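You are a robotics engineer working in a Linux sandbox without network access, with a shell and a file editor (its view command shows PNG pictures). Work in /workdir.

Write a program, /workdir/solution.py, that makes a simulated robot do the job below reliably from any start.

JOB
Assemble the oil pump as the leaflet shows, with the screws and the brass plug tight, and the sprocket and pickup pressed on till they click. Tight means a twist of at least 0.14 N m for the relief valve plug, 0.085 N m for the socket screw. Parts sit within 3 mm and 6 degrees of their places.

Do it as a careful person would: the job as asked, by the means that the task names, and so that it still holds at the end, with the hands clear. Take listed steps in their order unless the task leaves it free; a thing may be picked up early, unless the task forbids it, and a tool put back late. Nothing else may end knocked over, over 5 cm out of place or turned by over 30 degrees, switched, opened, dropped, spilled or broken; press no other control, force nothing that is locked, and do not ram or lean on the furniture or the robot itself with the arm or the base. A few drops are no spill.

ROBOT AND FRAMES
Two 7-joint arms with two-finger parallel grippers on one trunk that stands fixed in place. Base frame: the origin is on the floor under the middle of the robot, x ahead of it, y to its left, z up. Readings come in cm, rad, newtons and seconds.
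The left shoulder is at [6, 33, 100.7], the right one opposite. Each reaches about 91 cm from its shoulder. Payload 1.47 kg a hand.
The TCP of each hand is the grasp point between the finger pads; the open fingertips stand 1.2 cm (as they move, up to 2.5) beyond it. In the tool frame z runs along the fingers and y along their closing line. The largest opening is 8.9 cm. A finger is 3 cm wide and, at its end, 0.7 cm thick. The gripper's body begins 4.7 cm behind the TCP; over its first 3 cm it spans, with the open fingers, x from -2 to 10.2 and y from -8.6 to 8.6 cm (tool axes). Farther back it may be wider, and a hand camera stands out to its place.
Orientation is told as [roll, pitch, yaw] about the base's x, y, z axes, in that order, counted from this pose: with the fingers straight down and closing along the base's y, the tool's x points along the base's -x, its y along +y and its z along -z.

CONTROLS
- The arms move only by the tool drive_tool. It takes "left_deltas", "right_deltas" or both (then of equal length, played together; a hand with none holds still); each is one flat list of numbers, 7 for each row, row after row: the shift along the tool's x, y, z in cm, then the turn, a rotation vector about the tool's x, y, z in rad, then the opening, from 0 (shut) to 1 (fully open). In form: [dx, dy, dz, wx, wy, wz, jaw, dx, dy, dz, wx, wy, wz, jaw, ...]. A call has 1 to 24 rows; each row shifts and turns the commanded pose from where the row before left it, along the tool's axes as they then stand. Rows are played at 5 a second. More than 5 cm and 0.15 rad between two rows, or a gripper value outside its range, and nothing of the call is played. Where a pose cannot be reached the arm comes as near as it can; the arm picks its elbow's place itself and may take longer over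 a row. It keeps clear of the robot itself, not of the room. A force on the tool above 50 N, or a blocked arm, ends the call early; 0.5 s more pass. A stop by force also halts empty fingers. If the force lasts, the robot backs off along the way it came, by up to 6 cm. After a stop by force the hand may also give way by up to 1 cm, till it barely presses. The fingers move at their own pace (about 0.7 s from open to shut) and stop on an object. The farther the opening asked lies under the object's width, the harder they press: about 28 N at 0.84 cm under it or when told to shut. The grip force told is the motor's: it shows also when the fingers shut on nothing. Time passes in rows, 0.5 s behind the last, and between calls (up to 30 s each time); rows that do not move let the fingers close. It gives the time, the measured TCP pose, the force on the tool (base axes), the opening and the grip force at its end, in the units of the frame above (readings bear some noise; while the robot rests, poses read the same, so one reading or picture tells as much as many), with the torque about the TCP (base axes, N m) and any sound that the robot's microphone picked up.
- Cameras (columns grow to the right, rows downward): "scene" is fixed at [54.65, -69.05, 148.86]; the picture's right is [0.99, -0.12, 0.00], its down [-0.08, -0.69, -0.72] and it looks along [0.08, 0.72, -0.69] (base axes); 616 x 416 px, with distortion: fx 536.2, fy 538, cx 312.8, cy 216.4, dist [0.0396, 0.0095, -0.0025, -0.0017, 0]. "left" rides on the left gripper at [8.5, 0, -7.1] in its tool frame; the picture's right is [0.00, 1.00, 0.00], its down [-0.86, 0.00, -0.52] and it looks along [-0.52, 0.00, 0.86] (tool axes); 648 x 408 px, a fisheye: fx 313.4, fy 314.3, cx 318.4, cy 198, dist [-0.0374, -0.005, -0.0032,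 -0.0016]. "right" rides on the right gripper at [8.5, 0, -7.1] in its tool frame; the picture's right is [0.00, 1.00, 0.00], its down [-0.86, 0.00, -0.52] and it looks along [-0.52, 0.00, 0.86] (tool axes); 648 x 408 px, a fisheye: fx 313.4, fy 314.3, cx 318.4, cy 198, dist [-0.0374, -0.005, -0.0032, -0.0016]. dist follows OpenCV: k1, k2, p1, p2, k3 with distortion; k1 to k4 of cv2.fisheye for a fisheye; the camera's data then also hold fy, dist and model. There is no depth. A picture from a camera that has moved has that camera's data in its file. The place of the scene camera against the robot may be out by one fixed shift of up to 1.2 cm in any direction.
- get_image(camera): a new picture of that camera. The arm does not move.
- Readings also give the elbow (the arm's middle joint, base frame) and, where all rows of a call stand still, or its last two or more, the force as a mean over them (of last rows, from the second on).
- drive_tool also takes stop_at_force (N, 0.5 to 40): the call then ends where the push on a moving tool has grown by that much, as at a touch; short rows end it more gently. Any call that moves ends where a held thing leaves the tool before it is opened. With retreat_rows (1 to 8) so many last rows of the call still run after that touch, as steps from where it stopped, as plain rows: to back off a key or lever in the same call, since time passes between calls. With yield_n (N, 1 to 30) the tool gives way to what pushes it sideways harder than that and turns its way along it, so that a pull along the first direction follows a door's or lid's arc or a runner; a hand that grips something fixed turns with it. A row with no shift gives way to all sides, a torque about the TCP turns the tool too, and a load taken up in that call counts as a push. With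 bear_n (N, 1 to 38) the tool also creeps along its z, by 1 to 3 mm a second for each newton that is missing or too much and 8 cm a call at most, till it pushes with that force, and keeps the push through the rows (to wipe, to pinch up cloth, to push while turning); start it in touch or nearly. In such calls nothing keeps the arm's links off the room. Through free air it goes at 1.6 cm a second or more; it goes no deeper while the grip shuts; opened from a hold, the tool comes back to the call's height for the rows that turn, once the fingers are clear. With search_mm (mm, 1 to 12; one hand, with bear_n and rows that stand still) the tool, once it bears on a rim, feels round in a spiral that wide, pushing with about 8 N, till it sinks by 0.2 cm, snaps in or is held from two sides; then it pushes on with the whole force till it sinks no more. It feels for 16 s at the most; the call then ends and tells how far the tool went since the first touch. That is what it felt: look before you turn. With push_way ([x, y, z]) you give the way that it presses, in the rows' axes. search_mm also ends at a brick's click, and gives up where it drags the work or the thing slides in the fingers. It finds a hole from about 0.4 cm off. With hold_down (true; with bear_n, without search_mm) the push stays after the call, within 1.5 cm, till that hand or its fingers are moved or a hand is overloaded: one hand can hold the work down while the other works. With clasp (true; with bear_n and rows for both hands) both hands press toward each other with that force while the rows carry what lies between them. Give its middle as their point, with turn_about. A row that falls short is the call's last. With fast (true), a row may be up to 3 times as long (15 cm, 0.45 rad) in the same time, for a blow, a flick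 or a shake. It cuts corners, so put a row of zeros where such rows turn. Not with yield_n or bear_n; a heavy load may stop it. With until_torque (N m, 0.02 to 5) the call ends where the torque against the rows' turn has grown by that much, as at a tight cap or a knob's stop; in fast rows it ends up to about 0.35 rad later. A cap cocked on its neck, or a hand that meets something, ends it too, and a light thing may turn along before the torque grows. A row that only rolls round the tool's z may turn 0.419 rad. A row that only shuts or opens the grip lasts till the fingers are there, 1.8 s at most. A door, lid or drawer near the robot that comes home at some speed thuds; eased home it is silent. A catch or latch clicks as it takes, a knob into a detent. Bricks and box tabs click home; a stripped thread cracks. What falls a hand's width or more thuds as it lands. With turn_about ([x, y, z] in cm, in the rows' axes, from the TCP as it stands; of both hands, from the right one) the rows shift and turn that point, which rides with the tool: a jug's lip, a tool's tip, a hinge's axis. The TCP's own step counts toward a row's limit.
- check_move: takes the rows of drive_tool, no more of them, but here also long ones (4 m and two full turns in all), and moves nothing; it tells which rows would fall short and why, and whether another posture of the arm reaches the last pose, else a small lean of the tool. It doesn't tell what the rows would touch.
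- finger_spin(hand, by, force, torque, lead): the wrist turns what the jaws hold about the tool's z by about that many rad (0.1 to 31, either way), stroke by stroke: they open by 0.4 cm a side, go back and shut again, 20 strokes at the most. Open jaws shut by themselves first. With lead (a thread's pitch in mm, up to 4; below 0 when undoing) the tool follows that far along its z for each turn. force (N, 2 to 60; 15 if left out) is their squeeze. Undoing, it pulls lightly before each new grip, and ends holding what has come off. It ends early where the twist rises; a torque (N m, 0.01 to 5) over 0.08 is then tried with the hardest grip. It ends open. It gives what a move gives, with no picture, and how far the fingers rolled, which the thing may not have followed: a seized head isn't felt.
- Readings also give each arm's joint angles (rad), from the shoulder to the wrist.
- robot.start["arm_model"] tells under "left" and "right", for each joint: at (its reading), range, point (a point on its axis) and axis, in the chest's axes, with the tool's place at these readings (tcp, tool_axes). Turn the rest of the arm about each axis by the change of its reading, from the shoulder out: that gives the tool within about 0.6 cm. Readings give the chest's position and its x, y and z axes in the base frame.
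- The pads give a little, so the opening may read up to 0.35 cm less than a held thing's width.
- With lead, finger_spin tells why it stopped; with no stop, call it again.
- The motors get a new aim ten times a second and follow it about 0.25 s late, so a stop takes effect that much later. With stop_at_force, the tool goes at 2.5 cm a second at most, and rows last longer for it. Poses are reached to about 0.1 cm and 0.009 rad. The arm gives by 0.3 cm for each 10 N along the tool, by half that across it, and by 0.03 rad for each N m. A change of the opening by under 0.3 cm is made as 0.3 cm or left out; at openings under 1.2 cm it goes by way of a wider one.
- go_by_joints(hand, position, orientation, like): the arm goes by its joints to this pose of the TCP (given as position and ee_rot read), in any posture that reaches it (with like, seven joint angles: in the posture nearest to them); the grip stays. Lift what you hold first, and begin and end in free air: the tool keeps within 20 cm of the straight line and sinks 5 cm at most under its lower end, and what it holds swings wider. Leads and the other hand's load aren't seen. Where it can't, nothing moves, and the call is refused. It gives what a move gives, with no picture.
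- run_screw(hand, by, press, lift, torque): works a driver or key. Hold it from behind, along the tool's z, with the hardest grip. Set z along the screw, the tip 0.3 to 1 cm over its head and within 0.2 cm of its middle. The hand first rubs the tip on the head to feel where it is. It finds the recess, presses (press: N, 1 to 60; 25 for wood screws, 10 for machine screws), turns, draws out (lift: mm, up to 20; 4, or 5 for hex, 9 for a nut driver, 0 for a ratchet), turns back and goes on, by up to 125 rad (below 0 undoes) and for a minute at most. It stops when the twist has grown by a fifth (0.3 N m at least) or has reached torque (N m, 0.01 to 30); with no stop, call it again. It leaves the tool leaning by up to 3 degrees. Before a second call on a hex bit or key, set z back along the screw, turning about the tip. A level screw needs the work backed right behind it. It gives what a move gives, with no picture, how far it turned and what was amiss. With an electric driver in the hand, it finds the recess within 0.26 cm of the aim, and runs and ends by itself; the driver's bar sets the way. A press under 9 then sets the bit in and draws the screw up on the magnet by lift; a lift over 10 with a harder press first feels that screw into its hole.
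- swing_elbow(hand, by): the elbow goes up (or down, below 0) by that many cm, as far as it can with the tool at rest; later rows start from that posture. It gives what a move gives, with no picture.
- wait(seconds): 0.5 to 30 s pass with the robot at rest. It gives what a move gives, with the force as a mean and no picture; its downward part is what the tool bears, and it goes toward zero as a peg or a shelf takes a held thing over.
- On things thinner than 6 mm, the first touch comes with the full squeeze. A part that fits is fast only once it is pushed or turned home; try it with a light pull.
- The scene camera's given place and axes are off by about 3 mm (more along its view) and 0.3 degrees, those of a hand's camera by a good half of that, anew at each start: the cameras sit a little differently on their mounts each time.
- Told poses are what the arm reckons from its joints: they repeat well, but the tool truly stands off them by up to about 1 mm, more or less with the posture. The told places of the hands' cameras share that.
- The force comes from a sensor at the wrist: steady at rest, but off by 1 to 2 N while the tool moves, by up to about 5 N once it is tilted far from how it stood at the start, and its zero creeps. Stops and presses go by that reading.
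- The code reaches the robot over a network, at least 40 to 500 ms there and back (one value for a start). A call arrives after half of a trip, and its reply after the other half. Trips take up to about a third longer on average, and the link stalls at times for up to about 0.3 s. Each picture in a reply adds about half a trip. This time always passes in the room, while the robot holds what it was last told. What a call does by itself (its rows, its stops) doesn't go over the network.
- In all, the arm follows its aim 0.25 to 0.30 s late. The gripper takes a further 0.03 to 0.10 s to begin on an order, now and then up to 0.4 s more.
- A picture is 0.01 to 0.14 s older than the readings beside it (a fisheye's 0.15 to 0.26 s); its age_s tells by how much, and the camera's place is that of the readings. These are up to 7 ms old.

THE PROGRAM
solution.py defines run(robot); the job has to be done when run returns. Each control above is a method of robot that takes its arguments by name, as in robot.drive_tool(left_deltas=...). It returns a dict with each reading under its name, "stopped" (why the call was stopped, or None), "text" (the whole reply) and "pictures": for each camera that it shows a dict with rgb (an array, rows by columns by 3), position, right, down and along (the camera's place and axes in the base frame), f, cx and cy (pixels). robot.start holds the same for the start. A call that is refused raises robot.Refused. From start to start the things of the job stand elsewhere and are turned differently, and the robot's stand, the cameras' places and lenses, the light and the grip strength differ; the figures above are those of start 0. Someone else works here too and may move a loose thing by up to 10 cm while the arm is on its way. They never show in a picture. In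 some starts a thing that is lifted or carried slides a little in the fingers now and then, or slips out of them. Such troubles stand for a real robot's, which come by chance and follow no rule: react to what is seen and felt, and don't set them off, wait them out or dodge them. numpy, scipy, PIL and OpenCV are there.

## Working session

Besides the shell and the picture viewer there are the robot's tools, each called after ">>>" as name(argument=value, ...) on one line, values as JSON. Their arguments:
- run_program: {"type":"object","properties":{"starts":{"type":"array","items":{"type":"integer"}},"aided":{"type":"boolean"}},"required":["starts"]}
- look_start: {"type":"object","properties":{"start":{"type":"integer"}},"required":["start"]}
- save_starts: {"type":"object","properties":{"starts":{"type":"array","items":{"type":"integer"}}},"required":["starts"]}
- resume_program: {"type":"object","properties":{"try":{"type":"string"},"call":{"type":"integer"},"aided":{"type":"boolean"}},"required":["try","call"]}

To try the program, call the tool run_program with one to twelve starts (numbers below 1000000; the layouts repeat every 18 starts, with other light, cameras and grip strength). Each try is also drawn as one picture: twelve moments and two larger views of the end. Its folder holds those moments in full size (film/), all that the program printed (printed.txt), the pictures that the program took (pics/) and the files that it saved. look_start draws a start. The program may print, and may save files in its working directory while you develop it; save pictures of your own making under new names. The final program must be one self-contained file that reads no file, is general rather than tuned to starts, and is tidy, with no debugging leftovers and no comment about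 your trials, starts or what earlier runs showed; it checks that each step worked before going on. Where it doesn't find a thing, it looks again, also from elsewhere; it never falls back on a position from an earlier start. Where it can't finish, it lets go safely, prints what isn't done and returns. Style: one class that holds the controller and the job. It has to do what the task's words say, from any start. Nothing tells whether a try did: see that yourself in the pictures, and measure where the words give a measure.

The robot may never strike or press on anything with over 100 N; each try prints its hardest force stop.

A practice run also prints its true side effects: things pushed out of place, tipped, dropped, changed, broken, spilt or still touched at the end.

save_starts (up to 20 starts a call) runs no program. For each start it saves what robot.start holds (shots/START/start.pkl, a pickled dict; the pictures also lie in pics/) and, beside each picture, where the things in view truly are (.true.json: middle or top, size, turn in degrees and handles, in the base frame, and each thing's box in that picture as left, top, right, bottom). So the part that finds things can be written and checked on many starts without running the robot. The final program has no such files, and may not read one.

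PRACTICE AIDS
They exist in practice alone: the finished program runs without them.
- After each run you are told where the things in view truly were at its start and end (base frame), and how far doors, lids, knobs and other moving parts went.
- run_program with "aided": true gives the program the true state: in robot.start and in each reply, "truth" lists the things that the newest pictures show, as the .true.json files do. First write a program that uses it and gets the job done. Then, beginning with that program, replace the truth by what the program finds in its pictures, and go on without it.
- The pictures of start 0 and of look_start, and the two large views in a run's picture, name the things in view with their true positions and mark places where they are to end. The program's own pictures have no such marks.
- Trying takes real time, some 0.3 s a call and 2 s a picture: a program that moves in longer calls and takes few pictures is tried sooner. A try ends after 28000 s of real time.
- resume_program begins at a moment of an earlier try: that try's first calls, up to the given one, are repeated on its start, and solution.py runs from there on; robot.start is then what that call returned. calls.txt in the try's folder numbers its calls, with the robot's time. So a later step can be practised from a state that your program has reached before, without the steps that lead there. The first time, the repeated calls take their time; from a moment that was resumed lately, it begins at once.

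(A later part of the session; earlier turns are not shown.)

```bash
cd /workdir/dev && sed -n 1,480p p3_job.py
```

```text
# Room to move. A block is a box with round corners: (pose, half sides, rounding, bottom, top).

def solid(name, pose):
    return [(np.append(at(pose, middle), pose[3]), *rest) for middle, *rest in SHAPES[name]]


def beside(points, block):
    """How far each point is from the block as seen from above."""
    pose, half, rounding = block[:3]
    local = (points[..., :2] - pose[:2]) @ spin(pose[3])[:2, :2]
    return np.linalg.norm(np.maximum(abs(local) - half, 0), axis=-1) - rounding


def gaps(points, blocks):
    """How far each point is from the nearest block."""
    nearest = np.full(points.shape[:-1], 99.0)
    for block in blocks:
        height = points[..., 2] - block[0][2]
        nearest = np.minimum(nearest, np.maximum(beside(points, block), np.maximum(height - block[4], block[3] - height)))
    return nearest


def underside(name):
    """Points round the lower edges of a thing, in its frame."""
    points = []
    for middle, half, rounding, bottom, _ in SHAPES[name]:
        points.append(ring(middle, rounding, bottom, 12)[:, :3])
        if any(half):
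            points.append(box(half[0] + rounding, half[1] + rounding, bottom)[:, :3])
    return np.vstack(points)


def footprint(name, pose):
    return pose[:3] + underside(name) @ spin(pose[3]).T


def hand_boxes(width):
    """The fingers, their links and the gripper's body, as corner pairs in the tool's frame."""
    gap, tip = width / 2, fingertip(width)
    boxes = [([-2.0, -4.2 - gap, -7.7], [10.2, 4.2 + gap, -4.7])]
    for low, high in (([-1.5, gap, tip - 4.2], [1.5, gap + 0.7, tip]),
                      ([-1.3, gap + 0.5, -4.7], [1.3, gap + 1.5, tip - 1.25]),
                      ([-1.9, gap + 0.4, -4.7], [1.9, gap + 4.2, tip - 3.8])):
        boxes += [(low, high), (np.multiply(low, [1, -1, 1]), np.multiply(high, [1, -1, 1]))]
    return boxes


def hand_points(width):
    return np.vstack([np.stack(np.meshgrid(*[np.linspace(a, b, int(abs(b - a) / 0.8) + 2) for a, b in zip(*corners)]),
                               -1).reshape(-1, 3) for corners in hand_boxes(width)])


def shoulder(hand):
    return np.array([6.0, 33.0 * SIDE[hand], 100.7])


def stretch(hand, tcp, tool):
    """The distance from shoulder to wrist that a pose of the tool takes."""
    arm = tcp - 24.7 * tool[:, 2] - shoulder(hand)
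    along = arm @ tool[:, 2]
    return np.hypot(np.linalg.norm(arm - along[..., None] * tool[:, 2], axis=-1) - 7.6, along)


def outward(hand, point):
    """The yaw in the middle of the wrist's range, at which the camera is on the side away from the shoulder."""
    dx, dy = point[:2] - shoulder(hand)[:2]
    return np.arctan2(dy, dx) + SIDE[hand] * PI


def in_range(hand, point, yaw, period=2 * PI):
    """The yaw nearest to the middle of the wrist's range that differs from yaw by whole periods."""
    return outward(hand, point) + wrap(yaw - outward(hand, point), period)


def stance(hand, tcp, tool):
    """The yaw and lean that give these axes of the tool."""
    lean = tool[:2, 2] / np.sinc(np.arccos(np.clip(-tool[2, 2], -1, 1)) / PI)
    forward = -(attitude(0, -lean) @ attitude(0) @ tool)[:, 0]
    return in_range(hand, tcp, np.arctan2(forward[1], forward[0])), lean


def aim(goal, yaw, lean=(0, 0), local=(0, 0, 0)):
    """A pose of the tool that has its point local at goal."""
    tool = attitude(yaw, lean)
    return SimpleNamespace(goal=goal, yaw=yaw, lean=np.array(lean, float), local=np.array(local, float), tool=tool,
                           tcp=goal - tool @ local)


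def raised(target, height):
    return aim(target.goal + height * UP, target.yaw, target.lean, target.local)


def nearer_hand(point):
    return "left" if point[1] > 0 else "right"


def other(hand):
    return "left" if hand == "right" else "right"


class PumpAssembly:
    """Drives both arms through the leaflet's steps. A step that goes wrong raises RuntimeError."""

    def __init__(self, robot):
        self.robot = robot
        self.state = robot.start
        self.opening = {hand: FULL_OPEN for hand in SIDE}
        self.mount = {hand: np.zeros(6) for hand in SIDE}
        self.bench = {hand: BENCH_GUESS for hand in SIDE}
        self.held = {hand: None for hand in SIDE}
        self.busy = None
        self.where = {}
        self.stock = {name: list(spots) for layout in RACKS.values() for name, spots in layout.items()}
        self.fitted = []
        self.work_place = None
        self.snaps = 0

    # ---------------------------------------------------------------- moving

    def call(self, control, **arguments):
        self.state = getattr(self.robot, control)(**arguments)
        self.snaps += any(sound in str(self.state.get("heard")) for sound in ("snap", "click"))
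        for hand, held in self.held.items():
            if held and self.width(hand) < held.width - 0.5:
                raise RuntimeError(f"the {held.name} slipped out of the {hand} hand")

    def pose(self, hand):
        turn = Rotation.from_euler("xyz", self.state[hand + "_ee_rot"]).as_matrix()
        return np.array(self.state[hand + "_position"], float), turn @ attitude(0)

    def point(self, hand, local):
        tcp, tool = self.pose(hand)
        return tcp + tool @ local

    def wrist(self, hand):
        """The last joint's angle, counted clockwise as seen from above."""
        return -SIDE[hand] * self.state[hand + "_joint angles"][6]

    def stance(self, hand):
        """The tool's yaw and lean now; the wrist's angle tells which way round it is wound."""
        tcp, tool = self.pose(hand)
        (yaw, lean), rough = stance(hand, tcp, tool), outward(hand, tcp) - self.wrist(hand)
        return rough + wrap(yaw - rough), lean

    def width(self, hand):
        return self.state[hand + "_grip_width"]

    def force(self, hand):
        return np.array(self.state.get(hand + "_mean force", self.state[hand + "_contact_force"]))

    def drive(self, hand, rows, **options):
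        """Plays rows of shift and turn at the present opening; tells whether they all ran."""
        rows = np.c_[rows, np.full(len(rows), self.opening[hand] / FULL_OPEN)]
        for first in range(0, len(rows), 24):
            self.call("drive_tool", **{hand + "_deltas": rows[first:first + 24].ravel().tolist()}, **options)
            if self.state["stopped"]:
                return False
        return True

    def shift(self, hand, way, step=3.0, **options):
        count = int(np.linalg.norm(way) / step) + 1
        return self.drive(hand, np.tile(np.r_[self.pose(hand)[1].T @ way / count, 0, 0, 0], (count, 1)), **options)

    def follow(self, hand, route, step=4.0, **options):
        """Moves the TCP in straight lines through a list of aims."""
        tcp, tool = self.pose(hand)
        rows, angles = [], np.hstack(self.stance(hand))
        for target in route:
            turn = np.r_[target.yaw, target.lean] - angles
            count = int(max(np.linalg.norm(target.tcp - tcp) / step, np.linalg.norm(turn) / 0.13)) + 1
            for _ in range(count):
                angles = angles + turn / count
                following = attitude(angles[0], angles[1:])
                rows.append(np.r_[tool.T @ (target.tcp - tcp) / count, Rotation.from_matrix(tool.T @ following).as_rotvec()])
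                tool = following
            tcp = target.tcp
        return self.drive(hand, np.array(rows), **options)

    def travel(self, hand, target, ignore=()):
        """Goes to an aim: up, across clear of everything, and down. The other arm first makes way."""
        if self.busy == other(hand):
            self.rest(other(hand))
        self.busy = hand
        start, (yaw, lean) = self.pose(hand)[0], self.stance(hand)
        end, held = target.tcp, self.held[hand]
        body = hand_points(max(self.width(hand), self.opening[hand]))
        if held:
            body = np.vstack([body, held.foot + underside(held.name) @ held.axes.T])
        shares = np.linspace(0, 1, int(np.linalg.norm(end - start) + 8 * abs(target.yaw - yaw)) + 2)
        swept = np.vstack([(start + s * (end - start)) * [1, 1, 0]
                           + body @ attitude(yaw + s * (target.yaw - yaw), lean + s * (target.lean - lean)).T for s in shares])
        far = np.linalg.norm((end - start)[:2]) > 2.0
        level = self.bench[hand] + (3.3 if far else 0.5) - swept[:, 2].min()
        for block in self.blocks(ignore):
            near = beside(swept, block) < 1.0
            if near.any():
                level = max(level, block[0][2] + block[4] + 0.7 - swept[near, 2].min())
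        route = [aim(np.append(start[:2], level), yaw, lean)] if level > start[2] + 0.05 else []
        route.append(raised(target, max(level - end[2], 0)))
        if level > end[2] + 0.05:
            route.append(target)
        if not self.follow(hand, route):
            raise RuntimeError(f"the {hand} arm was stopped on its way: {self.state['stopped']}")
        if np.linalg.norm(self.pose(hand)[0] - end) > 1.0:
            raise RuntimeError(f"the {hand} arm fell short of its aim")

    def settle(self, hand, goal, local, tolerance=0.06):
        """Takes out what the arm's dead band leaves between a point of the tool and its goal."""
        for _ in range(5):
            miss = goal - self.point(hand, local)
            if np.linalg.norm(miss[:2]) < tolerance and abs(miss[2]) < 0.1:
                break
            self.shift(hand, miss * (0.7 if np.linalg.norm(miss) < 0.2 else 1.0), 0.6)

    def descend(self, hand, target):
        """Brings the open fingers down round a thing."""
        self.follow(hand, [raised(target, self.point(hand, target.local)[2] - target.goal[2])], 1.0)
        if not self.follow(hand, [target], 0.5, stop_at_force=10):
            raise RuntimeError(f"the {hand} hand met something on its way down")

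    def set_opening(self, hand, opening):
        self.opening[hand] = opening
        self.drive(hand, np.zeros((1, 6)))
        self.call("wait", seconds=0.5)

    def rest(self, hand):
        self.busy = None
        self.travel(hand, aim(np.array([48.0, 30.0 * SIDE[hand], 96.0]), SIDE[hand] * PI))
        self.busy = None

    def press(self, hand, local, limit, floor):
        """Pushes a point of the tool down step by step, till it reaches the height floor, something snaps, or
        the force is at its limit. The arm's give is made up for, so that the push stays plumb."""
        tcp, tool = self.pose(hand)
        inward, start = unit((shoulder(hand) - tcp) * [1, 1, 0]), tcp + tool @ local
        asked, snaps = np.zeros(6), self.snaps
        for _ in range(24):
            force = self.force(hand)
            if self.snaps > snaps or force[2] > limit - 0.5 or self.point(hand, local)[2] < floor:
                break
            down, touching = np.clip(0.07 * (limit - force[2]), 0.08, 0.2 + 0.01 * force[2]), force[2] > 1
            way = touching * (0.36 * down * inward + 0.025 * force * [1, 1, 0]) - down * UP
            row = np.r_[way @ tool, 0.6 * touching * Rotation.from_matrix(self.pose(hand)[1].T @ tool).as_rotvec()]
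            asked += row
            if not self.drive(hand, np.vstack([row, np.zeros((2, 6))]), turn_about=list(local)):
                return
        back = np.r_[(self.point(hand, local) - start) @ tool, 0, 0, 0] - asked
        self.drive(hand, np.tile(back / 4, (4, 1)), turn_about=list(local))

    def roll(self, hand, angles, local, **options):
        """Rolls the tool clockwise, as seen from above, about a line through one of its points."""
        return self.drive(hand, np.outer(angles, [0, 0, 0, 0, 0, 1]), turn_about=list(local), **options)

    def twist(self, hand, local, torque):
        """Turns on in small steps till the wrist feels this torque; tells whether it did."""
        self.roll(hand, [-0.04, 0, 0], local)
        zero = self.state[hand + "_wrist_torque"][2]
        for _ in range(20):
            if self.wrist(hand) > WRIST_RANGE:
                break
            self.roll(hand, [0.045, 0, 0], local)
            if self.state[hand + "_wrist_torque"][2] - max(zero, 0) >= torque:
                self.roll(hand, [-0.08], local)
                return True
        return False

    # ---------------------------------------------------------------- looking

    def solids(self, name, pose):
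        """The blocks of a thing with all that stands in or on it."""
        parts = [(part, spot, BLOCK_FLOOR if part == "key" else RACK_FLOOR)
                 for part in RACKS.get(name, []) for spot in self.stock[part]]
        parts += self.fitted if name == "housing" else []
        return solid(name, pose) + [block for part, spot, z in parts for block in solid(part, np.append(at(pose, spot, z), pose[3]))]

    def blocks(self, ignore=()):
        """Everything that stands on the bench now."""
        return [block for name, pose in self.where.items() if name not in ignore for block in self.solids(name, pose)]

    def has(self, name):
        return sum(part == name for part, _, _ in self.fitted)

    def look(self, hand):
        self.call("wait", seconds=0.5)
        picture = self.robot.get_image(camera=hand)["pictures"][hand]
        image = cv2.GaussianBlur(picture["rgb"].astype(np.float32), (0, 0), 0.6)
        image *= 110 / np.median(image[60:300, 120:520].mean(2))
        tcp, tool = self.pose(hand)
        view = SimpleNamespace(
            hand=hand, image=image, origin=np.array(picture["position"], float), tcp=tcp, tool=tool, width=self.width(hand),
            axes=np.stack([picture["right"], picture["down"], picture["along"]], 1), dist=np.array(picture["dist"]),
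            focal=np.array([picture["f"], picture["fy"]]), centre=np.array([picture["cx"], picture["cy"]]))
        return remounted(view, self.mount[hand])

    def unhidden(self, view, edges, pose, blocks):
        """The part of an outline that neither the blocks nor the hand's load hide."""
        if self.held[view.hand]:
            origin, axes = self.held_frame(view.hand)
            blocks = blocks + solid(self.held[view.hand].name, np.append(origin, np.arctan2(axes[1, 0], axes[0, 0])))
        points = placed(edges, pose)[:, None, :3]
        rays = points + unit(view.origin - points) * np.arange(0.3, 12, 0.25)[:, None]
        return edges[gaps(rays, blocks).min(1) > 0]

    def match(self, view, name, centre, span, yaws, extra=()):
        """The poses that a thing may have in a view, best first, with the share of its outline that meets edges."""
        edges = np.vstack([cover(DECK) if name == "housing" and self.has("cover") else OUTLINES[name], *extra])
        near, others, matches = np.max(span) < 2, self.blocks([name]), []
        for pose, score in search(view, edges, self.bench[view.hand], centre, span, yaws, *((0.1, 1) if near else (0.14, 4))):
            if near or gaps(pose[:3] + 0.2 * UP, others) > 1.0:
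                for flip in (0, PI) if name in ("cover", "housing") and np.ptp(yaws) > 6 else (0,):
                    guess = pose + [0, 0, 0, flip]
                    seen = edges if extra else self.unhidden(view, edges, guess, others + self.solids(name, guess))
                    if len(seen) > len(edges) / 4:
                        found, share = fit(view, seen, guess, [1, 1, 0 if name in WHEELS else 0.2, 0.2])
                        matches.append(SimpleNamespace(name=name, pose=found, share=share, merit=share + score / 2))
        return sorted(matches, key=lambda match: -match.merit)

    def locate(self, view, name):
        """Measures a thing anew, where it was or farther off; tells whether the view shows it."""
        known, any_yaw = self.where[name], all_yaws(name, OUTLINES[name])
        matches = self.match(view, name, known, 1.0, any_yaw if name in WHEELS else known[3] + np.linspace(-0.12, 0.12, 9))
        if not any(match.share > 0.6 for match in matches):
            matches += self.match(view, name, known, 11.0, any_yaw if name in LOOSE else known[3] + np.linspace(-1.4, 1.4, 71))
        matches = [match for match in matches if match.share > (0.55 if name in WHEELS else 0.42)]
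        if matches:
            self.where[name] = max(matches, key=lambda match: match.merit).pose
        return bool(matches)

    def spot(self, hand, name):
        """Measures a thing from where the hand is, else from higher up and from the sides, else over the whole bench."""
        for turn in (None, 0, 1.0, -1.0):
            if turn is not None:
                yaw = outward(hand, self.where[name]) + turn
                place = at(self.where[name], (0, 0), 19.0) + 5 * np.append(heading(yaw), 0)
                self.travel(hand, aim(place, yaw, -0.55 * heading(yaw)))
            if self.locate(self.look(hand), name):
                return
        del self.where[name]
        self.survey([name])

    def approach(self, hand, name, target, fitting=False):
        """Goes to target(), an aim that depends on where a thing is, and measures the thing from there.
        For fitting, a housing that has strayed from the work place is brought back first."""
        for _ in range(5):
            self.travel(hand, target())
            self.spot(hand, name)
            if fitting and self.strayed(2.5, 0.3):
                self.bring_housing(other(hand) if self.held[hand] else hand)
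            elif np.linalg.norm(target().goal - self.point(hand, target().local)) < 1.0:
                return
        raise RuntimeError(f"the {hand} hand does not get to the {name}")

    def survey(self, names=tuple(OUTLINES)):
        """Looks down on the bench strip by strip and keeps the best match for each of these things."""
        matches, missing = [], list(names)
        for x, strips in ((64.0, (19.0, -23.0, -2.0)), (67.0, (24.0, 9.0, -10.0, -26.0)), (56.0, (17.0, -20.0, -1.0))):
            for y in strips:
                hand = nearer_hand([x, y])
                self.travel(hand, aim(np.array([x, y, 93.3]), SIDE[hand] * PI, (0.61, 0)))
                view = self.look(hand)
                for name in missing:
                    extra = [CONTENTS[name]] if name in CONTENTS and not self.fitted else []
                    matches += self.match(view, name, [x + 7, y], (20, 16), all_yaws(name, OUTLINES[name]), extra)
            for match in sorted(matches, key=lambda match: (match.name in SYMMETRY, -match.merit)):
                if match.name in missing and match.merit > 0.86 and gaps(match.pose[:3] + 0.2 * UP, self.blocks()) > 1.0:
                    self.where[match.name] = match.pose
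                    missing.remove(match.name)
            if not missing:
                return
        raise RuntimeError("not to be seen: " + ", ".join(missing))

    def calibrate(self, hand):
        """Finds how the hand's camera really sits, from three views of the housing."""
        self.opening[hand] = FULL_OPEN
        for _ in range(3):
            centre, views, poses = at(self.where["housing"], (0.5, 0), 10.0), [], []
            for turn, lean in ((-1.45, 0), (0, 0.55), (1.45, 0)):
                yaw = outward(hand, centre) + SIDE[hand] * turn
                self.travel(hand, aim(centre, yaw, -lean * heading(yaw)))
                views.append(self.look(hand))
                self.locate(views[-1], "housing")
                poses.append(self.where["housing"])
            values, share = align(lambda x: [(remounted(v, x[4:]), placed(OUTLINES["housing"], x[:4])) for v in views],
                                  np.r_[poses[-1], np.zeros(6)], [1, 1, 1, 0.3] + [0.3] * 3 + [0.005] * 3, (8, 5, 3, 2, 1.5))
            if share > 0.55 and np.ptp(poses, axis=0)[:2].max() < 1.0:
                self.where["housing"], self.bench[hand] = values[:4], values[2]
                self.mount[hand] += values[4:]
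                return
        raise RuntimeError(f"the views of the {hand} camera do not agree")

    # ---------------------------------------------------------------- gripping

    def grip(self, hand, name, pose):
        """Shuts the fingers on a part that stands at pose, and notes how it sits in the hand."""
        axis, height, width = GRIPS[name]
        tcp, tool = self.pose(hand)
        foot = (pose[:3] - tcp) @ tool - [0, (at(pose, axis, height) - tcp) @ tool[:, 1], 0]
        self.set_opening(hand, 0)
        if not width - 0.35 < self.width(hand) < width + 0.45:
            self.set_opening(hand, width + 1.0)
            raise RuntimeError(f"the {hand} hand did not get hold of the {name}")
        self.held[hand] = SimpleNamespace(name=name, width=self.width(hand), foot=foot, axes=tool.T @ spin(pose[3]))

    def let_go(self, hand, opening, rise=3.5):
        self.held[hand] = None
        self.set_opening(hand, opening)
        self.shift(hand, rise * UP, 1.0)

    def held_frame(self, hand):
        tcp, tool = self.pose(hand)
        return tcp + tool @ self.held[hand].foot, tool @ self.held[hand].axes

    def poise(self, hand, place, yaw):
        """The aim that has the held part upright, with its foot at place and turned to yaw."""
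        held = self.held[hand]
        return aim(place, *stance(hand, place, spin(yaw) @ held.axes.T), held.foot)

    def inspect(self, hand, edges, slack):
        """Measures how the held part sits in the hand."""
        held = self.held[hand]
        change, share = fit(self.look(hand), edges, np.zeros(6), slack, self.held_frame(hand))
        if share > 0.4:
            held.foot, held.axes = frame(change, (held.foot, held.axes))
        return share > 0.4

    def take_racked(self, hand, name, turn, across=0.0):
        """Draws the next such part out of its rack, with the hand turned by turn against the rack."""
        rack = next(rack for rack, layout in RACKS.items() if name in layout)
        (_, height, width), spot, top = GRIPS[name], self.stock[name][0], SHAPES[name][-1][4]
        floor, local = BLOCK_FLOOR if name == "key" else RACK_FLOOR, [across, 0, fingertip(width)]

        def target(z, turn=turn):
            pose = self.where[rack]
            return aim(at(pose, spot, floor + z), in_range(hand, pose, pose[3] + turn), local=local)

        self.opening[hand] = 5.0
        self.approach(hand, rack, lambda: target(top + 2.0))
        self.set_opening(hand, width + (1.4 if name == "key" else 0.9))
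        self.descend(hand, target(height))
        self.settle(hand, target(height).goal, local, 0.08)
        self.grip(hand, name, np.append(target(0).goal, self.where[rack][3] if name == "key" else target(0).yaw))
        self.stock[name].pop(0)
        self.shift(hand, 0.5 * UP, 0.25)
        self.shift(hand, (4.0 if name == "key" else 2.0) * UP, 0.6)

    def plan_grip(self, hand, name):
        """The aim for gripping a loose part: in reach, upright if it can be, and with most room."""
        (axis, height, width), pose = GRIPS[name], self.where[name]
        goal, others, body, plans = at(pose, axis, height), self.blocks([name]), hand_points(width + 1.2), []
        if name == "cover":
            others.append(solid(name, pose)[2])
        for turn in np.arange(10) * TOOTH_PITCH if name == "idler gear" else np.arange(24) * PI / 12:
            yaw = in_range(hand, goal, pose[3] + turn)
            aside = abs(yaw - outward(hand, goal))
            for tilt in np.radians([0, 15, 25, 32, 38]):
                plan = aim(goal + UP * 0.7 * np.sin(tilt), yaw, -tilt * heading(yaw), [-0.8 * (tilt > 0), 0, fingertip(width)])
                if aside < (0.7 if tilt else 2.6) and max(stretch(hand, plan.tcp + [[0, 0, 0], [0, 0, 7]], plan.tool)) < MAX_STRETCH:
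                    plan.ready = tilt == 0 and (name != "cover" or abs(turn - PI) < 0.01)
                    room = gaps(plan.tcp + body @ plan.tool.T, others).min()
                    plans.append((min(room, 0.7) + 0.3 * plan.ready - 0.5 * tilt - 0.05 * abs(aside - (0 if tilt else 1.7)), plan))
        if not plans:
            raise RuntimeError(f"the {name} is out of reach")
        return max(plans, key=lambda plan: plan[0])[1]

    def take_loose(self, name):
        """Grips a part that lies on the bench; gives the hand, and whether the grip will do for fitting it."""
        hand, width = nearer_hand(self.where[name]), GRIPS[name][2]
        hand = other(hand) if self.held[hand] else hand
        self.opening[hand] = 6.5
        self.approach(hand, name, lambda: raised(self.plan_grip(hand, name), 3.5))
        plan = self.plan_grip(hand, name)
        self.opening[hand] = width + 1.2
        self.travel(hand, raised(plan, 2.5), [name])
        self.settle(hand, plan.goal + 2.5 * UP, plan.local)
        self.descend(hand, plan)
        pose = self.where[name]
        self.grip(hand, name, np.append(pose[:3], plan.yaw + wrap(pose[3] - plan.yaw, SYMMETRY.get(name, 2 * PI))))
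        del self.where[name]
```

```bash
cd /workdir/dev && sed -n 480,840p p3_job.py
```

```text
        del self.where[name]
        return hand, plan.ready

    def set_aside(self, hand):
        """Puts the held part down on the nearest free spot that the hand reaches upright."""
        name, (tcp, tool), (origin, axes) = self.held[hand].name, self.pose(hand), self.held_frame(hand)
        pose, (axis, _, width), others = np.r_[origin[:2], self.bench[hand], np.arctan2(axes[1, 0], axes[0, 0])], GRIPS[name], self.blocks()
        spots = np.stack(np.meshgrid(np.arange(self.work_place[0] - 2.5, 80, 0.5), np.arange(-22, 30, 0.5), [pose[2]]), -1).reshape(-1, 3)
        ways = spots[stretch(hand, spots + at(pose, axis, 10.0) - pose[:3], attitude(0)) < MAX_STRETCH - 1.0] - pose[:3]
        room = gaps(ways[:, None] + footprint(name, pose), others + self.work_room(name)).min(1)
        ways = ways[np.argsort(np.linalg.norm(ways, axis=1) - 10 * np.minimum(room, 2.2))[:600]]
        body = tcp + hand_points(width + 1.2) @ tool.T + pose[:3] - origin
        way = next((way for way in ways if gaps(body + way, others).min() > 0.6), ways[0])
        self.travel(hand, self.poise(hand, pose[:3] + way + 0.7 * UP, pose[3]))
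        self.shift(hand, -1.0 * UP, 0.1, stop_at_force=4)
        self.where[name] = pose + np.append(way, 0)
        self.let_go(hand, width + 1.2)
        self.spot(hand, name)

    def fetch(self, name):
        """Lifts a loose part, after setting it down nearer if it is out of easy reach; gives the hand."""
        for _ in range(3):
            hand, ready = self.take_loose(name)
            if ready:
                self.shift(hand, 3.0 * UP, 0.6)
                self.inspect(hand, OUTLINES[name], [0.3, 0.2, 0.2, 0.1, 0.02, 0.05] if name == "cover" else [0.2, 0.03, 0.03, 0.1, 0, 0])
                return hand
            self.set_aside(hand)
        raise RuntimeError(f"there is no room to grip the {name}")

    # ---------------------------------------------------------------- the housing

    def strayed(self, distance, angle):
        off = self.where["housing"] - self.work_place
        return np.hypot(*off[:2]) > distance or abs(wrap(off[3])) > angle

    def work_room(self, name):
        """The room that a loose part has to leave to the housing and to the hands that move or steady it."""
        start, goal = self.where["housing"], self.work_place
        lane = [np.r_[start[:3] + s * (goal - start)[:3], start[3]] for s in np.linspace(0, 1, 12)] + [goal]
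        room = [block for pose in lane for block in solid("housing", pose)]
        room += [(pose, (1.6, 5.3), 0, 0, DECK) for pose in (lane[0], lane[-2], goal)]
        if name != "idler gear" and not self.has("plug"):
            room.append((np.append(at(goal, (-5.0, 0)), goal[3]), (3.0, 7.0), 0.5, 0, DECK))
        return room

    def clear_lane(self):
        """Takes the loose parts out of the housing's way to the work place."""
        for _ in range(5):
            blocking = [name for name in LOOSE if name in self.where
                        and gaps(footprint(name, self.where[name]), self.work_room(name)).min() < 0.5]
            if not blocking:
                return
            self.set_aside(self.take_loose(blocking[0])[0])

    def body_grip(self, hand):
        pose = self.where["housing"]
        return aim(at(pose, (0, 0), 1.7), in_range(hand, pose, pose[3], PI), local=[0, 0, fingertip(6.8)])

    def drag_housing(self, hand):
        """Slides the housing nearer by its tower, with the hand leant outwards."""
        def target(z):
            pose = self.where["housing"]
            yaw = outward(hand, at(pose, TOWER_AXIS))
            yaw += 0.6 * wrap(pose[3] - PI / 2 - yaw, PI)
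            return aim(at(pose, TOWER_AXIS, z), yaw, -0.35 * heading(yaw), [-0.6, 0, fingertip(2.6)])

        self.opening[hand] = 6.5
        self.approach(hand, "housing", lambda: target(TOWER_TOP + 2.5))
        self.set_opening(hand, 3.8)
        grip = target(DECK + 0.65)
        self.descend(hand, grip)
        self.set_opening(hand, 0)
        way = (at(self.work_place, TOWER_AXIS) - grip.goal) * [1, 1, 0]
        self.shift(hand, way, 0.7, stop_at_force=30)
        self.where["housing"] = self.where["housing"] + np.append((self.point(hand, grip.local) - grip.goal)[:2], [0, 0])
        self.let_go(hand, 4.5, 4.0)

    def bring_housing(self, hand):
        """Sets the housing between the racks, where both hands reach it upright."""
        for _ in range(4):
            self.clear_lane()
            if stretch(hand, self.body_grip(hand).tcp + 6 * UP, attitude(0)) > MAX_STRETCH:
                self.drag_housing(hand)
            self.opening[hand] = FULL_OPEN
            self.approach(hand, "housing", lambda: raised(self.body_grip(hand), 5.3))
            if not self.strayed(1.0, 0.1):
                return
            grip, pose = self.body_grip(hand), self.where["housing"]
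            if stretch(hand, grip.tcp, grip.tool) > MAX_STRETCH:
                continue
            self.descend(hand, grip)
            self.set_opening(hand, 0)
            self.shift(hand, 0.4 * UP)
            self.follow(hand, [aim(at(self.work_place, (0, 0), 2.1), grip.yaw + wrap(self.work_place[3] - pose[3]), local=grip.local)], 1.0)
            self.shift(hand, -0.6 * UP, 0.1, stop_at_force=6)
            self.where["housing"] = self.work_place
            self.let_go(hand, FULL_OPEN, 5.3)
        raise RuntimeError("the housing does not get to the work place")

    def hold_housing(self):
        """Grips the housing's end from the side with the left hand, low enough for the right to work above."""
        def target(back=0.0, z=1.9):
            pose = self.where["housing"]
            return aim(at(pose, (-3.3 - back, 0), z), in_range("left", pose, pose[3] + PI), 0.96 * heading(pose[3]), [0, 0, fingertip(6.8)])

        self.opening["left"] = FULL_OPEN
        self.approach("left", "housing", lambda: target(1.5, 6.4), fitting=True)
        if not self.follow("left", [target()], 0.5, stop_at_force=10):
            raise RuntimeError("the left hand met something on its way to the housing")
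        self.set_opening("left", 0)
        self.busy = None

    # ---------------------------------------------------------------- fitting

    def height(self, hand, local):
        return self.point(hand, local)[2] - self.where["housing"][2]

    def insert(self, hand, hole, mouth, depth, turn=0.0, enough=None, retry_turn=0.0):
        """Lowers the held part's foot from the height mouth into a hole of the housing, or onto a shaft."""
        held, enough = self.held[hand], mouth - (depth - 0.15 if enough is None else enough)

        def target(z):
            pose = self.where["housing"]
            return self.poise(hand, at(pose, hole, z), pose[3] + turn)

        for _ in range(3):
            self.approach(hand, "housing", lambda: target(max(mouth, DECK) + 1.0), fitting=True)
            self.shift(hand, target(mouth + 0.3).goal - self.point(hand, held.foot), 0.6, stop_at_force=8)
            self.settle(hand, target(mouth + 0.3).goal, held.foot)
            self.shift(hand, (mouth - depth - self.height(hand, held.foot)) * UP, 0.15, stop_at_force=6)
            if self.height(hand, held.foot) > enough:
                self.press(hand, held.foot, 9, self.where["housing"][2] + enough - 0.05)
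            if self.height(hand, held.foot) > enough:
                self.drive(hand, np.zeros((3, 6)), bear_n=10, search_mm=3)
            if self.height(hand, held.foot) < max(enough, mouth - depth / 2):
                return
            self.shift(hand, (mouth + 0.5 - self.height(hand, held.foot)) * UP, 0.3)
            turn += retry_turn
        raise RuntimeError(f"the {held.name} does not go into its place")

    def leave(self, hand, hole, top, opening):
        """Lets go of the part that has been fitted with its top at this height."""
        name = self.held[hand].name
        self.fitted.append((name, hole, top - max(shape[4] for shape in SHAPES[name])))
        self.shift(hand, 0.1 * UP)
        self.let_go(hand, opening)

    def push_home(self, hand, hole, top, limit, across=0.0):
        """Pushes on a fitted part with the shut fingertips; gives how far its top stands above the height top."""
        local, pose = np.array([across, 0, fingertip(0)]), self.where["housing"]
        self.opening[hand] = 0
        self.travel(hand, aim(at(pose, hole, top + 1.6), in_range(hand, pose, pose[3]), local=local))
        if not self.shift(hand, -2.1 * UP, 0.15, stop_at_force=4) and limit:
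            self.press(hand, local, limit, pose[2] + top - 0.4)
        excess = self.height(hand, local) - top
        self.shift(hand, 2.0 * UP)
        return excess

    def check_seat(self, name, excess):
        if abs(excess) > 0.3:
            raise RuntimeError(f"the {name} stands {excess:+.1f} cm off its seat")

    def set_up(self):
        middle = (self.where["pin rack"] + self.where["screw rack"]) / 2
        self.work_place = np.array([middle[0] - 1.5, middle[1] + 1.35, middle[2], -PI / 2])
        self.bring_housing("right")
        for hand in ("right", "left"):
            self.calibrate(hand)

    def fit_spindle(self):
        self.take_racked("left", "spindle", -PI / 2, -1.0)
        self.insert("left", IDLER_AXIS, FLOOR, 0.8)
        self.leave("left", IDLER_AXIS, DECK - 0.1, 1.55)
        self.check_seat("spindle", self.push_home("left", IDLER_AXIS, DECK - 0.1, 0, -1.0))

    def fit_idler(self):
        hand = self.fetch("idler gear")
        self.insert(hand, IDLER_AXIS, DECK, 1.1)
        self.leave(hand, IDLER_AXIS, DECK, 4.6)
        self.check_seat("idler gear", self.push_home(hand, IDLER_AXIS, DECK, 6, -1.0))

    def fit_drive_gear(self):
        self.take_racked("left", "drive gear", -PI / 2)
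        self.shift("left", 1.0 * UP)
        self.inspect("left", gear_teeth((0, 0), 3.2), [0.15, 0.03, 0.03, 0.2, 0, 0])
        self.insert("left", DRIVE_AXIS, DECK, 2.9, TOOTH_PITCH / 2, retry_turn=TOOTH_PITCH / 3)
        self.leave("left", DRIVE_AXIS, SHAFT_TOP, 2.2)
        self.check_seat("drive gear", self.push_home("left", DRIVE_AXIS, SHAFT_TOP, 6))

    def fit_dowel(self):
        hole, across = DOWEL_HOLES[self.has("dowel")], (-0.85, 0.6)[self.has("dowel")]
        self.take_racked("left", "dowel", -PI / 2, across)
        self.insert("left", hole, DECK, 0.75)
        self.leave("left", hole, DECK + 1.7, 1.4)
        self.check_seat("dowel", self.push_home("left", hole, DECK + 1.6, 20, 1.3 * across))

    def fit_in_tower(self, name, depth, top):
        self.take_racked("left", name, -PI / 2)
        self.insert("left", TOWER_AXIS, TOWER_TOP, depth)
        self.leave("left", TOWER_AXIS, top, 1.9)
        self.check_seat(name, self.push_home("left", TOWER_AXIS, TOWER_TOP, 0))

    def fit_plug(self):
        self.hold_housing()
        self.take_racked("right", "plug", -2 * PI / 3)
        self.insert("right", TOWER_AXIS, TOWER_TOP, 0.1, -PI / 2, enough=-0.1)
        self.fitted.append(("plug", TOWER_AXIS, PLUG_TOP - 2.1))
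        self.held["right"] = None
        for _ in range(3):
            self.call("finger_spin", hand="right", by=22, force=15, torque=0.06, lead=2.0)
            if self.state["stopped"]:
                break
        self.set_opening("right", 0)
        tight = self.twist("right", np.zeros(3), PLUG_TWIST)
        self.let_go("right", 3.6)
        self.rest("right")
        self.let_go("left", FULL_OPEN, 7.0)
        self.check_seat("plug", self.push_home("left", TOWER_AXIS, PLUG_TOP, 0))
        if not tight:
            raise RuntimeError("the plug is not tight")

    def fit_cover(self):
        hand = self.fetch("cover")

        def target(back, z):
            pose = self.where["housing"]
            return self.poise(hand, at(pose, (-back, 0), z), pose[3])

        for _ in range(3):
            self.approach(hand, "housing", lambda: target(9.0, SHAFT_TOP + 0.9), fitting=True)
            self.inspect(hand, OUTLINES["cover"], [0.3, 0.1, 0.2, 0.1, 0.02, 0.05])
            self.follow(hand, [target(0, SHAFT_TOP + 0.9), target(0, SHAFT_TOP + 0.3)])
            bore = self.held[hand].foot + self.held[hand].axes @ np.append(DRIVE_AXIS, 0)
            self.settle(hand, at(self.where["housing"], DRIVE_AXIS, SHAFT_TOP + 0.3), bore)
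            for _ in range(4):
                self.shift(hand, (DECK - self.height(hand, bore)) * UP, 0.15, stop_at_force=4)
                if self.height(hand, bore) > DECK + 0.15:
                    self.press(hand, bore, 10, self.where["housing"][2] + DECK + 0.1)
            if self.height(hand, bore) < DECK + 0.6:
                self.leave(hand, (0, 0), DECK + 2.7, 3.2)
                self.shift(hand, 2.0 * UP)
                return self.check_seat("cover", self.push_home(hand, (1.7, 1.0), DECK + LID, 20))
            self.shift(hand, (SHAFT_TOP + 0.9 - self.height(hand, bore)) * UP, 0.3)
        raise RuntimeError("the cover does not go over the shaft and the dowels")

    def set_screw(self):
        hole = SCREW_HOLES[self.has("screw")]
        self.take_racked("right", "screw", PI, -0.8 * np.sign(hole[1]))
        self.insert("right", hole, DECK + LID, 0.85, -PI / 2)
        self.leave("right", hole, DECK + LID + 1.2, 1.5)

    def gauge_key(self):
        """Measures the key's tip in the hand: its length by a touch on the cover, the rest by eye."""
        def target():
            pose = self.where["housing"]
            return self.poise("right", at(pose, (1.2, 2.0), DECK + LID + 1.0), pose[3])

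        held = self.held["right"]
        self.approach("right", "housing", target, fitting=True)
        if self.shift("right", -1.8 * UP, 0.1, stop_at_force=3):
            raise RuntimeError("the key does not touch the cover")
        held.foot = held.foot + [0, 0, self.height("right", held.foot) - DECK - LID]
        self.shift("right", 0.6 * UP)
        tcp, tool = self.pose("right")
        change, share = fit(self.look("right"), KEY_TIP, np.zeros(4), [0.3, 0.15, 0, 0], (tcp + tool @ held.foot, tool @ attitude(0)))
        if share > 0.4:
            held.foot = held.foot + attitude(0) @ change[:3]

    def run_down(self, hole):
        """Drives a screw home with the key, stroke by stroke, and tightens it."""
        hand, tip, stroke = "right", self.held["right"].foot, 5 * PI / 3
        head, misses = DECK + LID + 1.2, 0

        def target(z):
            place = at(self.where["housing"], hole, z) + np.append(0.12 * (misses > 0) * heading(2.4 * misses), 0)
            return aim(place, outward(hand, place) + 2.4, local=tip)

        self.approach(hand, "housing", lambda: target(head + 0.6), fitting=True)
        self.roll(hand, [(-stroke / 2 - self.wrist(hand)) / 4] * 4, tip)
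        for _ in range(22):
            self.settle(hand, target(head + 0.15).goal, tip)
            free = self.roll(hand, [0] * 4 + [0.15] * 8 + [(stroke - 1.2) / 10] * 10, tip, bear_n=4, until_torque=0.06)
            centred = np.linalg.norm((self.point(hand, tip) - at(self.where["housing"], hole))[:2]) < 0.35
            depth = self.height(hand, tip)
            if not free and centred and depth < DECK + LID + 0.45 and self.twist(hand, tip, SCREW_TWIST):
                return self.shift(hand, 1.5 * UP, 0.3)
            if centred and depth < head - 0.2:
                head = depth + 0.35
            else:
                misses += 1
            self.shift(hand, (head + 0.5 - depth) * UP, 0.3)
            sixths = min(5, round((self.wrist(hand) + stroke / 2) / (PI / 3)))
            self.roll(hand, [-PI / 9] * 3 * sixths + [0], tip)
        raise RuntimeError("a screw does not get tight")

    def tighten_screws(self):
        self.take_racked("right", "key", -PI / 2)
        self.gauge_key()
        for hole in SCREW_HOLES:
            self.run_down(hole)

    def return_key(self):
        hand, tip = "right", self.held["right"].foot

        def target(xy, z):
            pose = self.where["key block"]
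            return self.poise(hand, at(pose, xy, z), pose[3])

        for _ in range(3):
            self.approach(hand, "key block", lambda: target((0, -3.0), BLOCK_TOP + 2.0))
            self.travel(hand, target((0, 0), BLOCK_TOP + 0.8))
            self.settle(hand, target((0, 0), BLOCK_TOP + 0.3).goal, tip)
            for feeling in (False, True):
                if feeling:
                    self.drive(hand, np.zeros((3, 6)), bear_n=5, search_mm=3)
                self.shift(hand, (target((0, 0), BLOCK_FLOOR + 0.05).goal - self.point(hand, tip)) * UP, 0.2, stop_at_force=4)
                if self.point(hand, tip)[2] < target((0, 0), BLOCK_TOP - 2.0).goal[2]:
                    self.stock["key"].append((0.0, 0.0))
                    return self.let_go(hand, 3.0, 4.0)
        raise RuntimeError("the key does not go into its block")

    def snap_home(self, hand, name, hole, top, snaps):
        """Presses a part on till it has clicked."""
        for _ in range(2):
            if self.snaps > snaps or self.push_home(hand, hole, top, 46) > 0.5:
                break
        if self.snaps == snaps:
            raise RuntimeError(f"the {name} has not clicked home")

    def fit_sprocket(self):
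        hand, snaps = self.fetch("sprocket"), self.snaps
        self.insert(hand, DRIVE_AXIS, SHAFT_TOP, 1.1, -PI / 2, enough=0.8)
        self.leave(hand, DRIVE_AXIS, SPROCKET_TOP, 3.2)
        self.snap_home(hand, "sprocket", DRIVE_AXIS, SPROCKET_TOP, snaps)

    def fit_pickup(self):
        snaps = self.snaps
        self.take_racked("right", "pickup", PI)
        self.insert("right", PICKUP_AXIS, DECK + 1.6, 1.2, -PI / 2, enough=0.8)
        self.leave("right", PICKUP_AXIS, PICKUP_TOP, 4.3)
        self.snap_home("right", "pickup", PICKUP_AXIS, PICKUP_TOP, snaps)

    def wake(self):
        """Unwinds both arms into the posture from which the whole bench is in easy reach."""
        for hand in SIDE:
            self.call("go_by_joints", hand=hand, position=[45.0, 28.0 * SIDE[hand], 100.0], orientation=[0.0, 0.0, PI],
                      like=REST_JOINTS)

    def steps(self):
        return [("ready the arms", self.wake), ("find the parts", self.survey), ("set up the housing", self.set_up),
                ("fit the spindle", self.fit_spindle), ("fit the idler gear", self.fit_idler),
                ("fit the drive gear", self.fit_drive_gear), ("fit the first dowel", self.fit_dowel),
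                ("fit the second dowel", self.fit_dowel),
                ("fit the plunger", lambda: self.fit_in_tower("plunger", 0.95, TOWER_TOP - 3.0)),
                ("fit the spring", lambda: self.fit_in_tower("spring", 1.1, TOWER_TOP - 0.8)),
                ("screw in the plug", self.fit_plug), ("fit the cover", self.fit_cover),
                *[(f"set screw {k + 1}", self.set_screw) for k in range(len(SCREW_HOLES))],
                ("tighten the screws", self.tighten_screws), ("put the key back", self.return_key),
                ("press on the sprocket", self.fit_sprocket), ("press in the pickup", self.fit_pickup)]
```

```bash
cd /workdir/dev && cat harness.py full.py build.py ed.py dv.py mont.py; ls /workdir /workdir/runs
```

```text
import pickle, base64, time, traceback
np.set_printoptions(precision=2, suppress=True, linewidth=170)
class Dev(PumpAssembly):
    n = 0; tag = ''; done = 0; pics = 0
    def call(self, control, **a):
        self.n += 1
        try: super().call(control, **a)
        finally:
            r = self.state
            stop = (r['stopped'] or '').split(';')[0].replace('the force on the tool changed by as much as was asked', 'touch')
            extra = {k: v for k, v in r.items() if k in ('heard', 'fingers rolled') or 'first touch' in k}
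            if stop or extra: print('      [%d %.0fs]' % (self.n, r['clock']), control, stop, extra or '')
    def look(self, hand):
        self.n += 1; v = super().look(hand)
        d = dict(vars(v)); d['image'] = cv2.imencode('.png', np.clip(v.image * 0.7, 0, 255).astype(np.uint8))[1]
        d.update(where=dict(self.where), held=self.held[hand], fitted=list(self.fitted), stock=self.stock, bench=self.bench[hand])
        pickle.dump(d, open('v%04d_%s.pkl' % (self.n, self.tag or (self.held[hand].name if self.held[hand] else '')), 'wb'))
        return v
    def snap(self, hand, tag):
        self.tag = tag; v = self.look(hand); self.tag = ''; return v
    def mark(self, name):
        self.call('wait', seconds=0.5)
        d = {k: v for k, v in vars(self).items() if k not in ('robot', 'state')}
        pickle.dump(d, open('mark_%s.pkl' % name, 'wb')); print('== mark', name, 'call', self.n, 't', self.state['clock'])
    def restore(self):
        if STATE: vars(self).update(pickle.loads(base64.b64decode(STATE)))
    def match(self, view, name, centre, span, yaws, extra=()):
        ms = super().match(view, name, centre, span, yaws, extra)
        for m in ms[:1]:
            if np.ndim(span) == 0 or m.merit > 0.6: print('    match[%d]' % self.n, name, np.max(span), m.pose, '%.2f %.2f' % (m.share, m.merit))
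        return ms
    def grip(self, hand, name, pose):
        try: super().grip(hand, name, pose)
        finally: print('   grip', hand, name, self.width(hand), self.force(hand), self.held[hand] and self.held[hand].foot)
        self.snap(hand, 'grip ' + name)
    def inspect(self, hand, edges, slack):
        h = self.held[hand]; f, a = h.foot, h.axes; r = super().inspect(hand, edges, slack)
        print('   inspect', r, h.foot - f, Rotation.from_matrix(h.axes @ a.T).as_rotvec()); return r
    def press(self, hand, local, limit, floor):
        a = self.height(hand, local); super().press(hand, local, limit, floor); print('   press', limit, '%.2f -> %.2f' % (a, self.height(hand, local)), self.force(hand))
    def leave(self, hand, hole, top, opening):
        h = self.held[hand]; print('   leave', h.name, self.point(hand, h.foot) - at(self.where['housing'], hole), self.width(hand)); super().leave(hand, hole, top, opening)
    def push_home(self, hand, hole, top, limit, across=0.0):
        r = super().push_home(hand, hole, top, limit, across); print('   excess %.2f' % r); return r
    def twist(self, hand, local, torque):
        n = self.n; r = super().twist(hand, local, torque); print('   twist', r, self.n - n, 'z %.2f' % self.height(hand, local)); return r
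    def roll(self, hand, angles, local, **o):
        r = super().roll(hand, angles, local, **o)
        if 'bear_n' in o: print('    stroke', (self.point(hand, local) - self.where['housing'][:3]) @ spin(self.where['housing'][3]))
        elif len(angles) == 3: print('%.2f' % self.state[hand + '_wrist_torque'][2], end=' ')
        return r
    def gauge_key(self):
        a = self.held['right'].foot; super().gauge_key(); print('   key', a, self.held['right'].foot)
    def calibrate(self, hand):
        super().calibrate(hand); print('   cal', self.where['housing'], self.mount[hand][:3], self.mount[hand][3:] * 100)
    def plan_grip(self, hand, name):
        p = super().plan_grip(hand, name); print('    plan', hand, name, np.degrees(p.yaw).round(), np.degrees(p.lean).round(), p.ready); return p
def run(robot):
    j=Dev(robot); j.restore(); import sys,io
    out=sys.stdout; sys.stdout=open('log.txt','w',buffering=1); end='ALL DONE'
    for k,(name,step) in enumerate(j.steps()):
        if k<j.done: continue
        print('##',name)
        try: step()
        except Exception as e:
            end='FAIL %s: %s (call %d)'%(name,e,j.n); print([(t.name,t.lineno) for t in traceback.extract_tb(e.__traceback__)]); j.held={h:None for h in SIDE}
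            for h in SIDE: j.snap(h,'fail')
            break
        j.done=k+1; j.mark(str(k+1))
    else: j.rest(j.busy)
    print(end); sys.stdout=out; print(end)
import sys,base64,pickle
D='/workdir/dev/'
src=''.join(open(D+f).read() for f in('p1_geom.py','p2_vision.py','p3_job.py'))
if len(sys.argv)>1:
    st=''
    if len(sys.argv)>2:
        b=open(f'/workdir/runs/{sys.argv[2]}/mark_{sys.argv[3]}.pkl','rb').read(); st=base64.b64encode(b).decode(); print('resume at call',pickle.loads(b)['n'])
    src+=open(D+'harness.py').read()+f'\nSTATE={st!r}\n'+open(D+sys.argv[1]).read()
compile(src,'s','exec'); open('/workdir/solution.py','w').write(src)
class F:
    def __init__(s,f): s.f='/workdir/dev/'+f; s.s=open(s.f).read()
    def R(s,a,b,n=1):
        assert s.s.count(a)==n or (n==0 and a in s.s),(s.s.count(a),a)
        s.s=s.s.replace(a,b); return s
    def between(s,a,b,new):
        i=s.s.index(a); j=s.s.index(b,i); s.s=s.s[:i]+new+s.s[j:]; return s
    def __enter__(s): return s
    def __exit__(s,t,*a):
        if t is None: open(s.f,'w').write(s.s)
import sys,json,glob,time; sys.path.insert(0,'/workdir/dev')
from mont import mont,load,save
exec(open('/workdir/dev/p1_geom.py').read()+open('/workdir/dev/p2_vision.py').read()+open('/workdir/dev/p3_job.py').read())
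np.set_printoptions(precision=3,suppress=True,linewidth=160)
def mkview(P,h):
    r=P['read']; R=Rotation.from_euler('xyz',r[h+'_ee_rot']).as_matrix()@np.diag([-1.,1,-1])
    im=cv2.GaussianBlur(P['rgb'].astype(np.float32),(0,0),0.6); im*=110/np.median(im[60:300,120:520].mean(2))
    return SimpleNamespace(image=im,origin=np.array(P['position']),axes=np.stack([P['right'],P['down'],P['along']],1),focal=np.array([P['f'],P['fy']]),centre=np.array([P['cx'],P['cy']]),dist=np.array(P['dist']),tcp=np.array(r[h+'_position']),tool=R,width=r[h+'_grip_width'])
def truth(s):
    T={}
    for c in ['scene','left','right']:
        for t in json.load(open(f'/workdir/shots/{s%18}/pics/000_{c}.true.json'))['things']: T[t['name']]=t
    o={}
    for a,b in(('housing','pump housing'),('cover','pump cover'),('idler gear','idler gear'),('sprocket','drive sprocket')):
        p=np.array([*T[b]['centre'][:2],74,np.radians(T[b]['yaw'])])
        if a=='housing': p[:2]-=1.35*heading(p[3])
        o[a]=p
    o['pin rack']=np.array([61.6,18.5,74,0]);o['screw rack']=np.array([61.5,-23.5,74,0]);o['key block']=np.array([75.55,-26.5,74,0])
    return o
def show(v,edges=(),sc=2,around=None,r=60,gam=1):
    im=(255*np.clip(v.image/255,0,1)**gam).astype(np.uint8); im=cv2.resize(im,None,fx=sc,fy=sc,interpolation=cv2.INTER_CUBIC)
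    for e in edges:
        for (a,b),ok in zip((project(v,e[:,:3])+.5)*sc-.5,in_sight(v,e[:,:3])): cv2.circle(im,(int(round(a)),int(round(b))),1,(0,255,255) if ok else (255,0,0),-1)
    if around is not None:
        a,b=(project(v,np.asarray(around,float)[:3])*sc); im=cv2.getRectSubPix(im,(2*r*sc,2*r*sc),(float(a),float(b)))
    return im
import pickle
def lv(run,pat):
    f=sorted(glob.glob(f'/workdir/runs/{run}*/v*{pat}*.pkl'))
    out=[]
    for g in f:
        d=pickle.load(open(g,'rb')); d['image']=d['image'].astype(np.float32) if d['image'].ndim==3 else cv2.imdecode(d['image'],1).astype(np.float32)/0.7; d['file']=g.split('/')[-1]; out.append(SimpleNamespace(**d))
    return out
def tipview(v,sc=4,r=70,gam=0.7,edges=(),z=2.8):
    im=show(v,edges,sc,v.tcp+v.tool@np.array([0,0,z]),r,gam); cv2.putText(im,v.file[:-4],(4,16),0,0.55,(255,255,0),1); return im
import sys; sys.path.insert(0,'/workdir/dev')
from cam import *
def mont(ims,cols,f='/workdir/dev/v.png',sc=1):
    ims=list(ims)
    H=max(i.shape[0] for i in ims);W=max(i.shape[1] for i in ims)
    ims=[np.pad(i,((0,H-i.shape[0]),(0,W-i.shape[1]),(0,0))) for i in ims]
    while len(ims)%cols: ims.append(ims[0]*0)
    m=np.vstack([np.hstack(ims[i:i+cols]) for i in range(0,len(ims),cols)])
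    save(f,cv2.resize(m,None,fx=sc,fy=sc,interpolation=cv2.INTER_CUBIC))
def crop(P,X,r,sc=4,gam=1):
    u,v=proj(P,X); im=cv2.getRectSubPix(P['rgb'],(2*r,2*r),(float(u),float(v)))
    im=cv2.resize(im,None,fx=sc,fy=sc,interpolation=cv2.INTER_CUBIC)
    return (255*(im/255.)**gam).astype(np.uint8)
/workdir:
dev
pics
runs
shots
solution.py
start0

/workdir/runs:
002_start1
003_start0
004_start10
005_start15
005_start2
005_start6
006_start4
007_start4
008_start4
009_start4
010_start4
011_start4
012_start4
013_start4
014_start4
015_start4
016_start4
017_start4
018_start4
019_start4
020_start4
021_start4
022_start4
023_start100
023_start101
024_start100
024_start101
024_start102
024_start103
```

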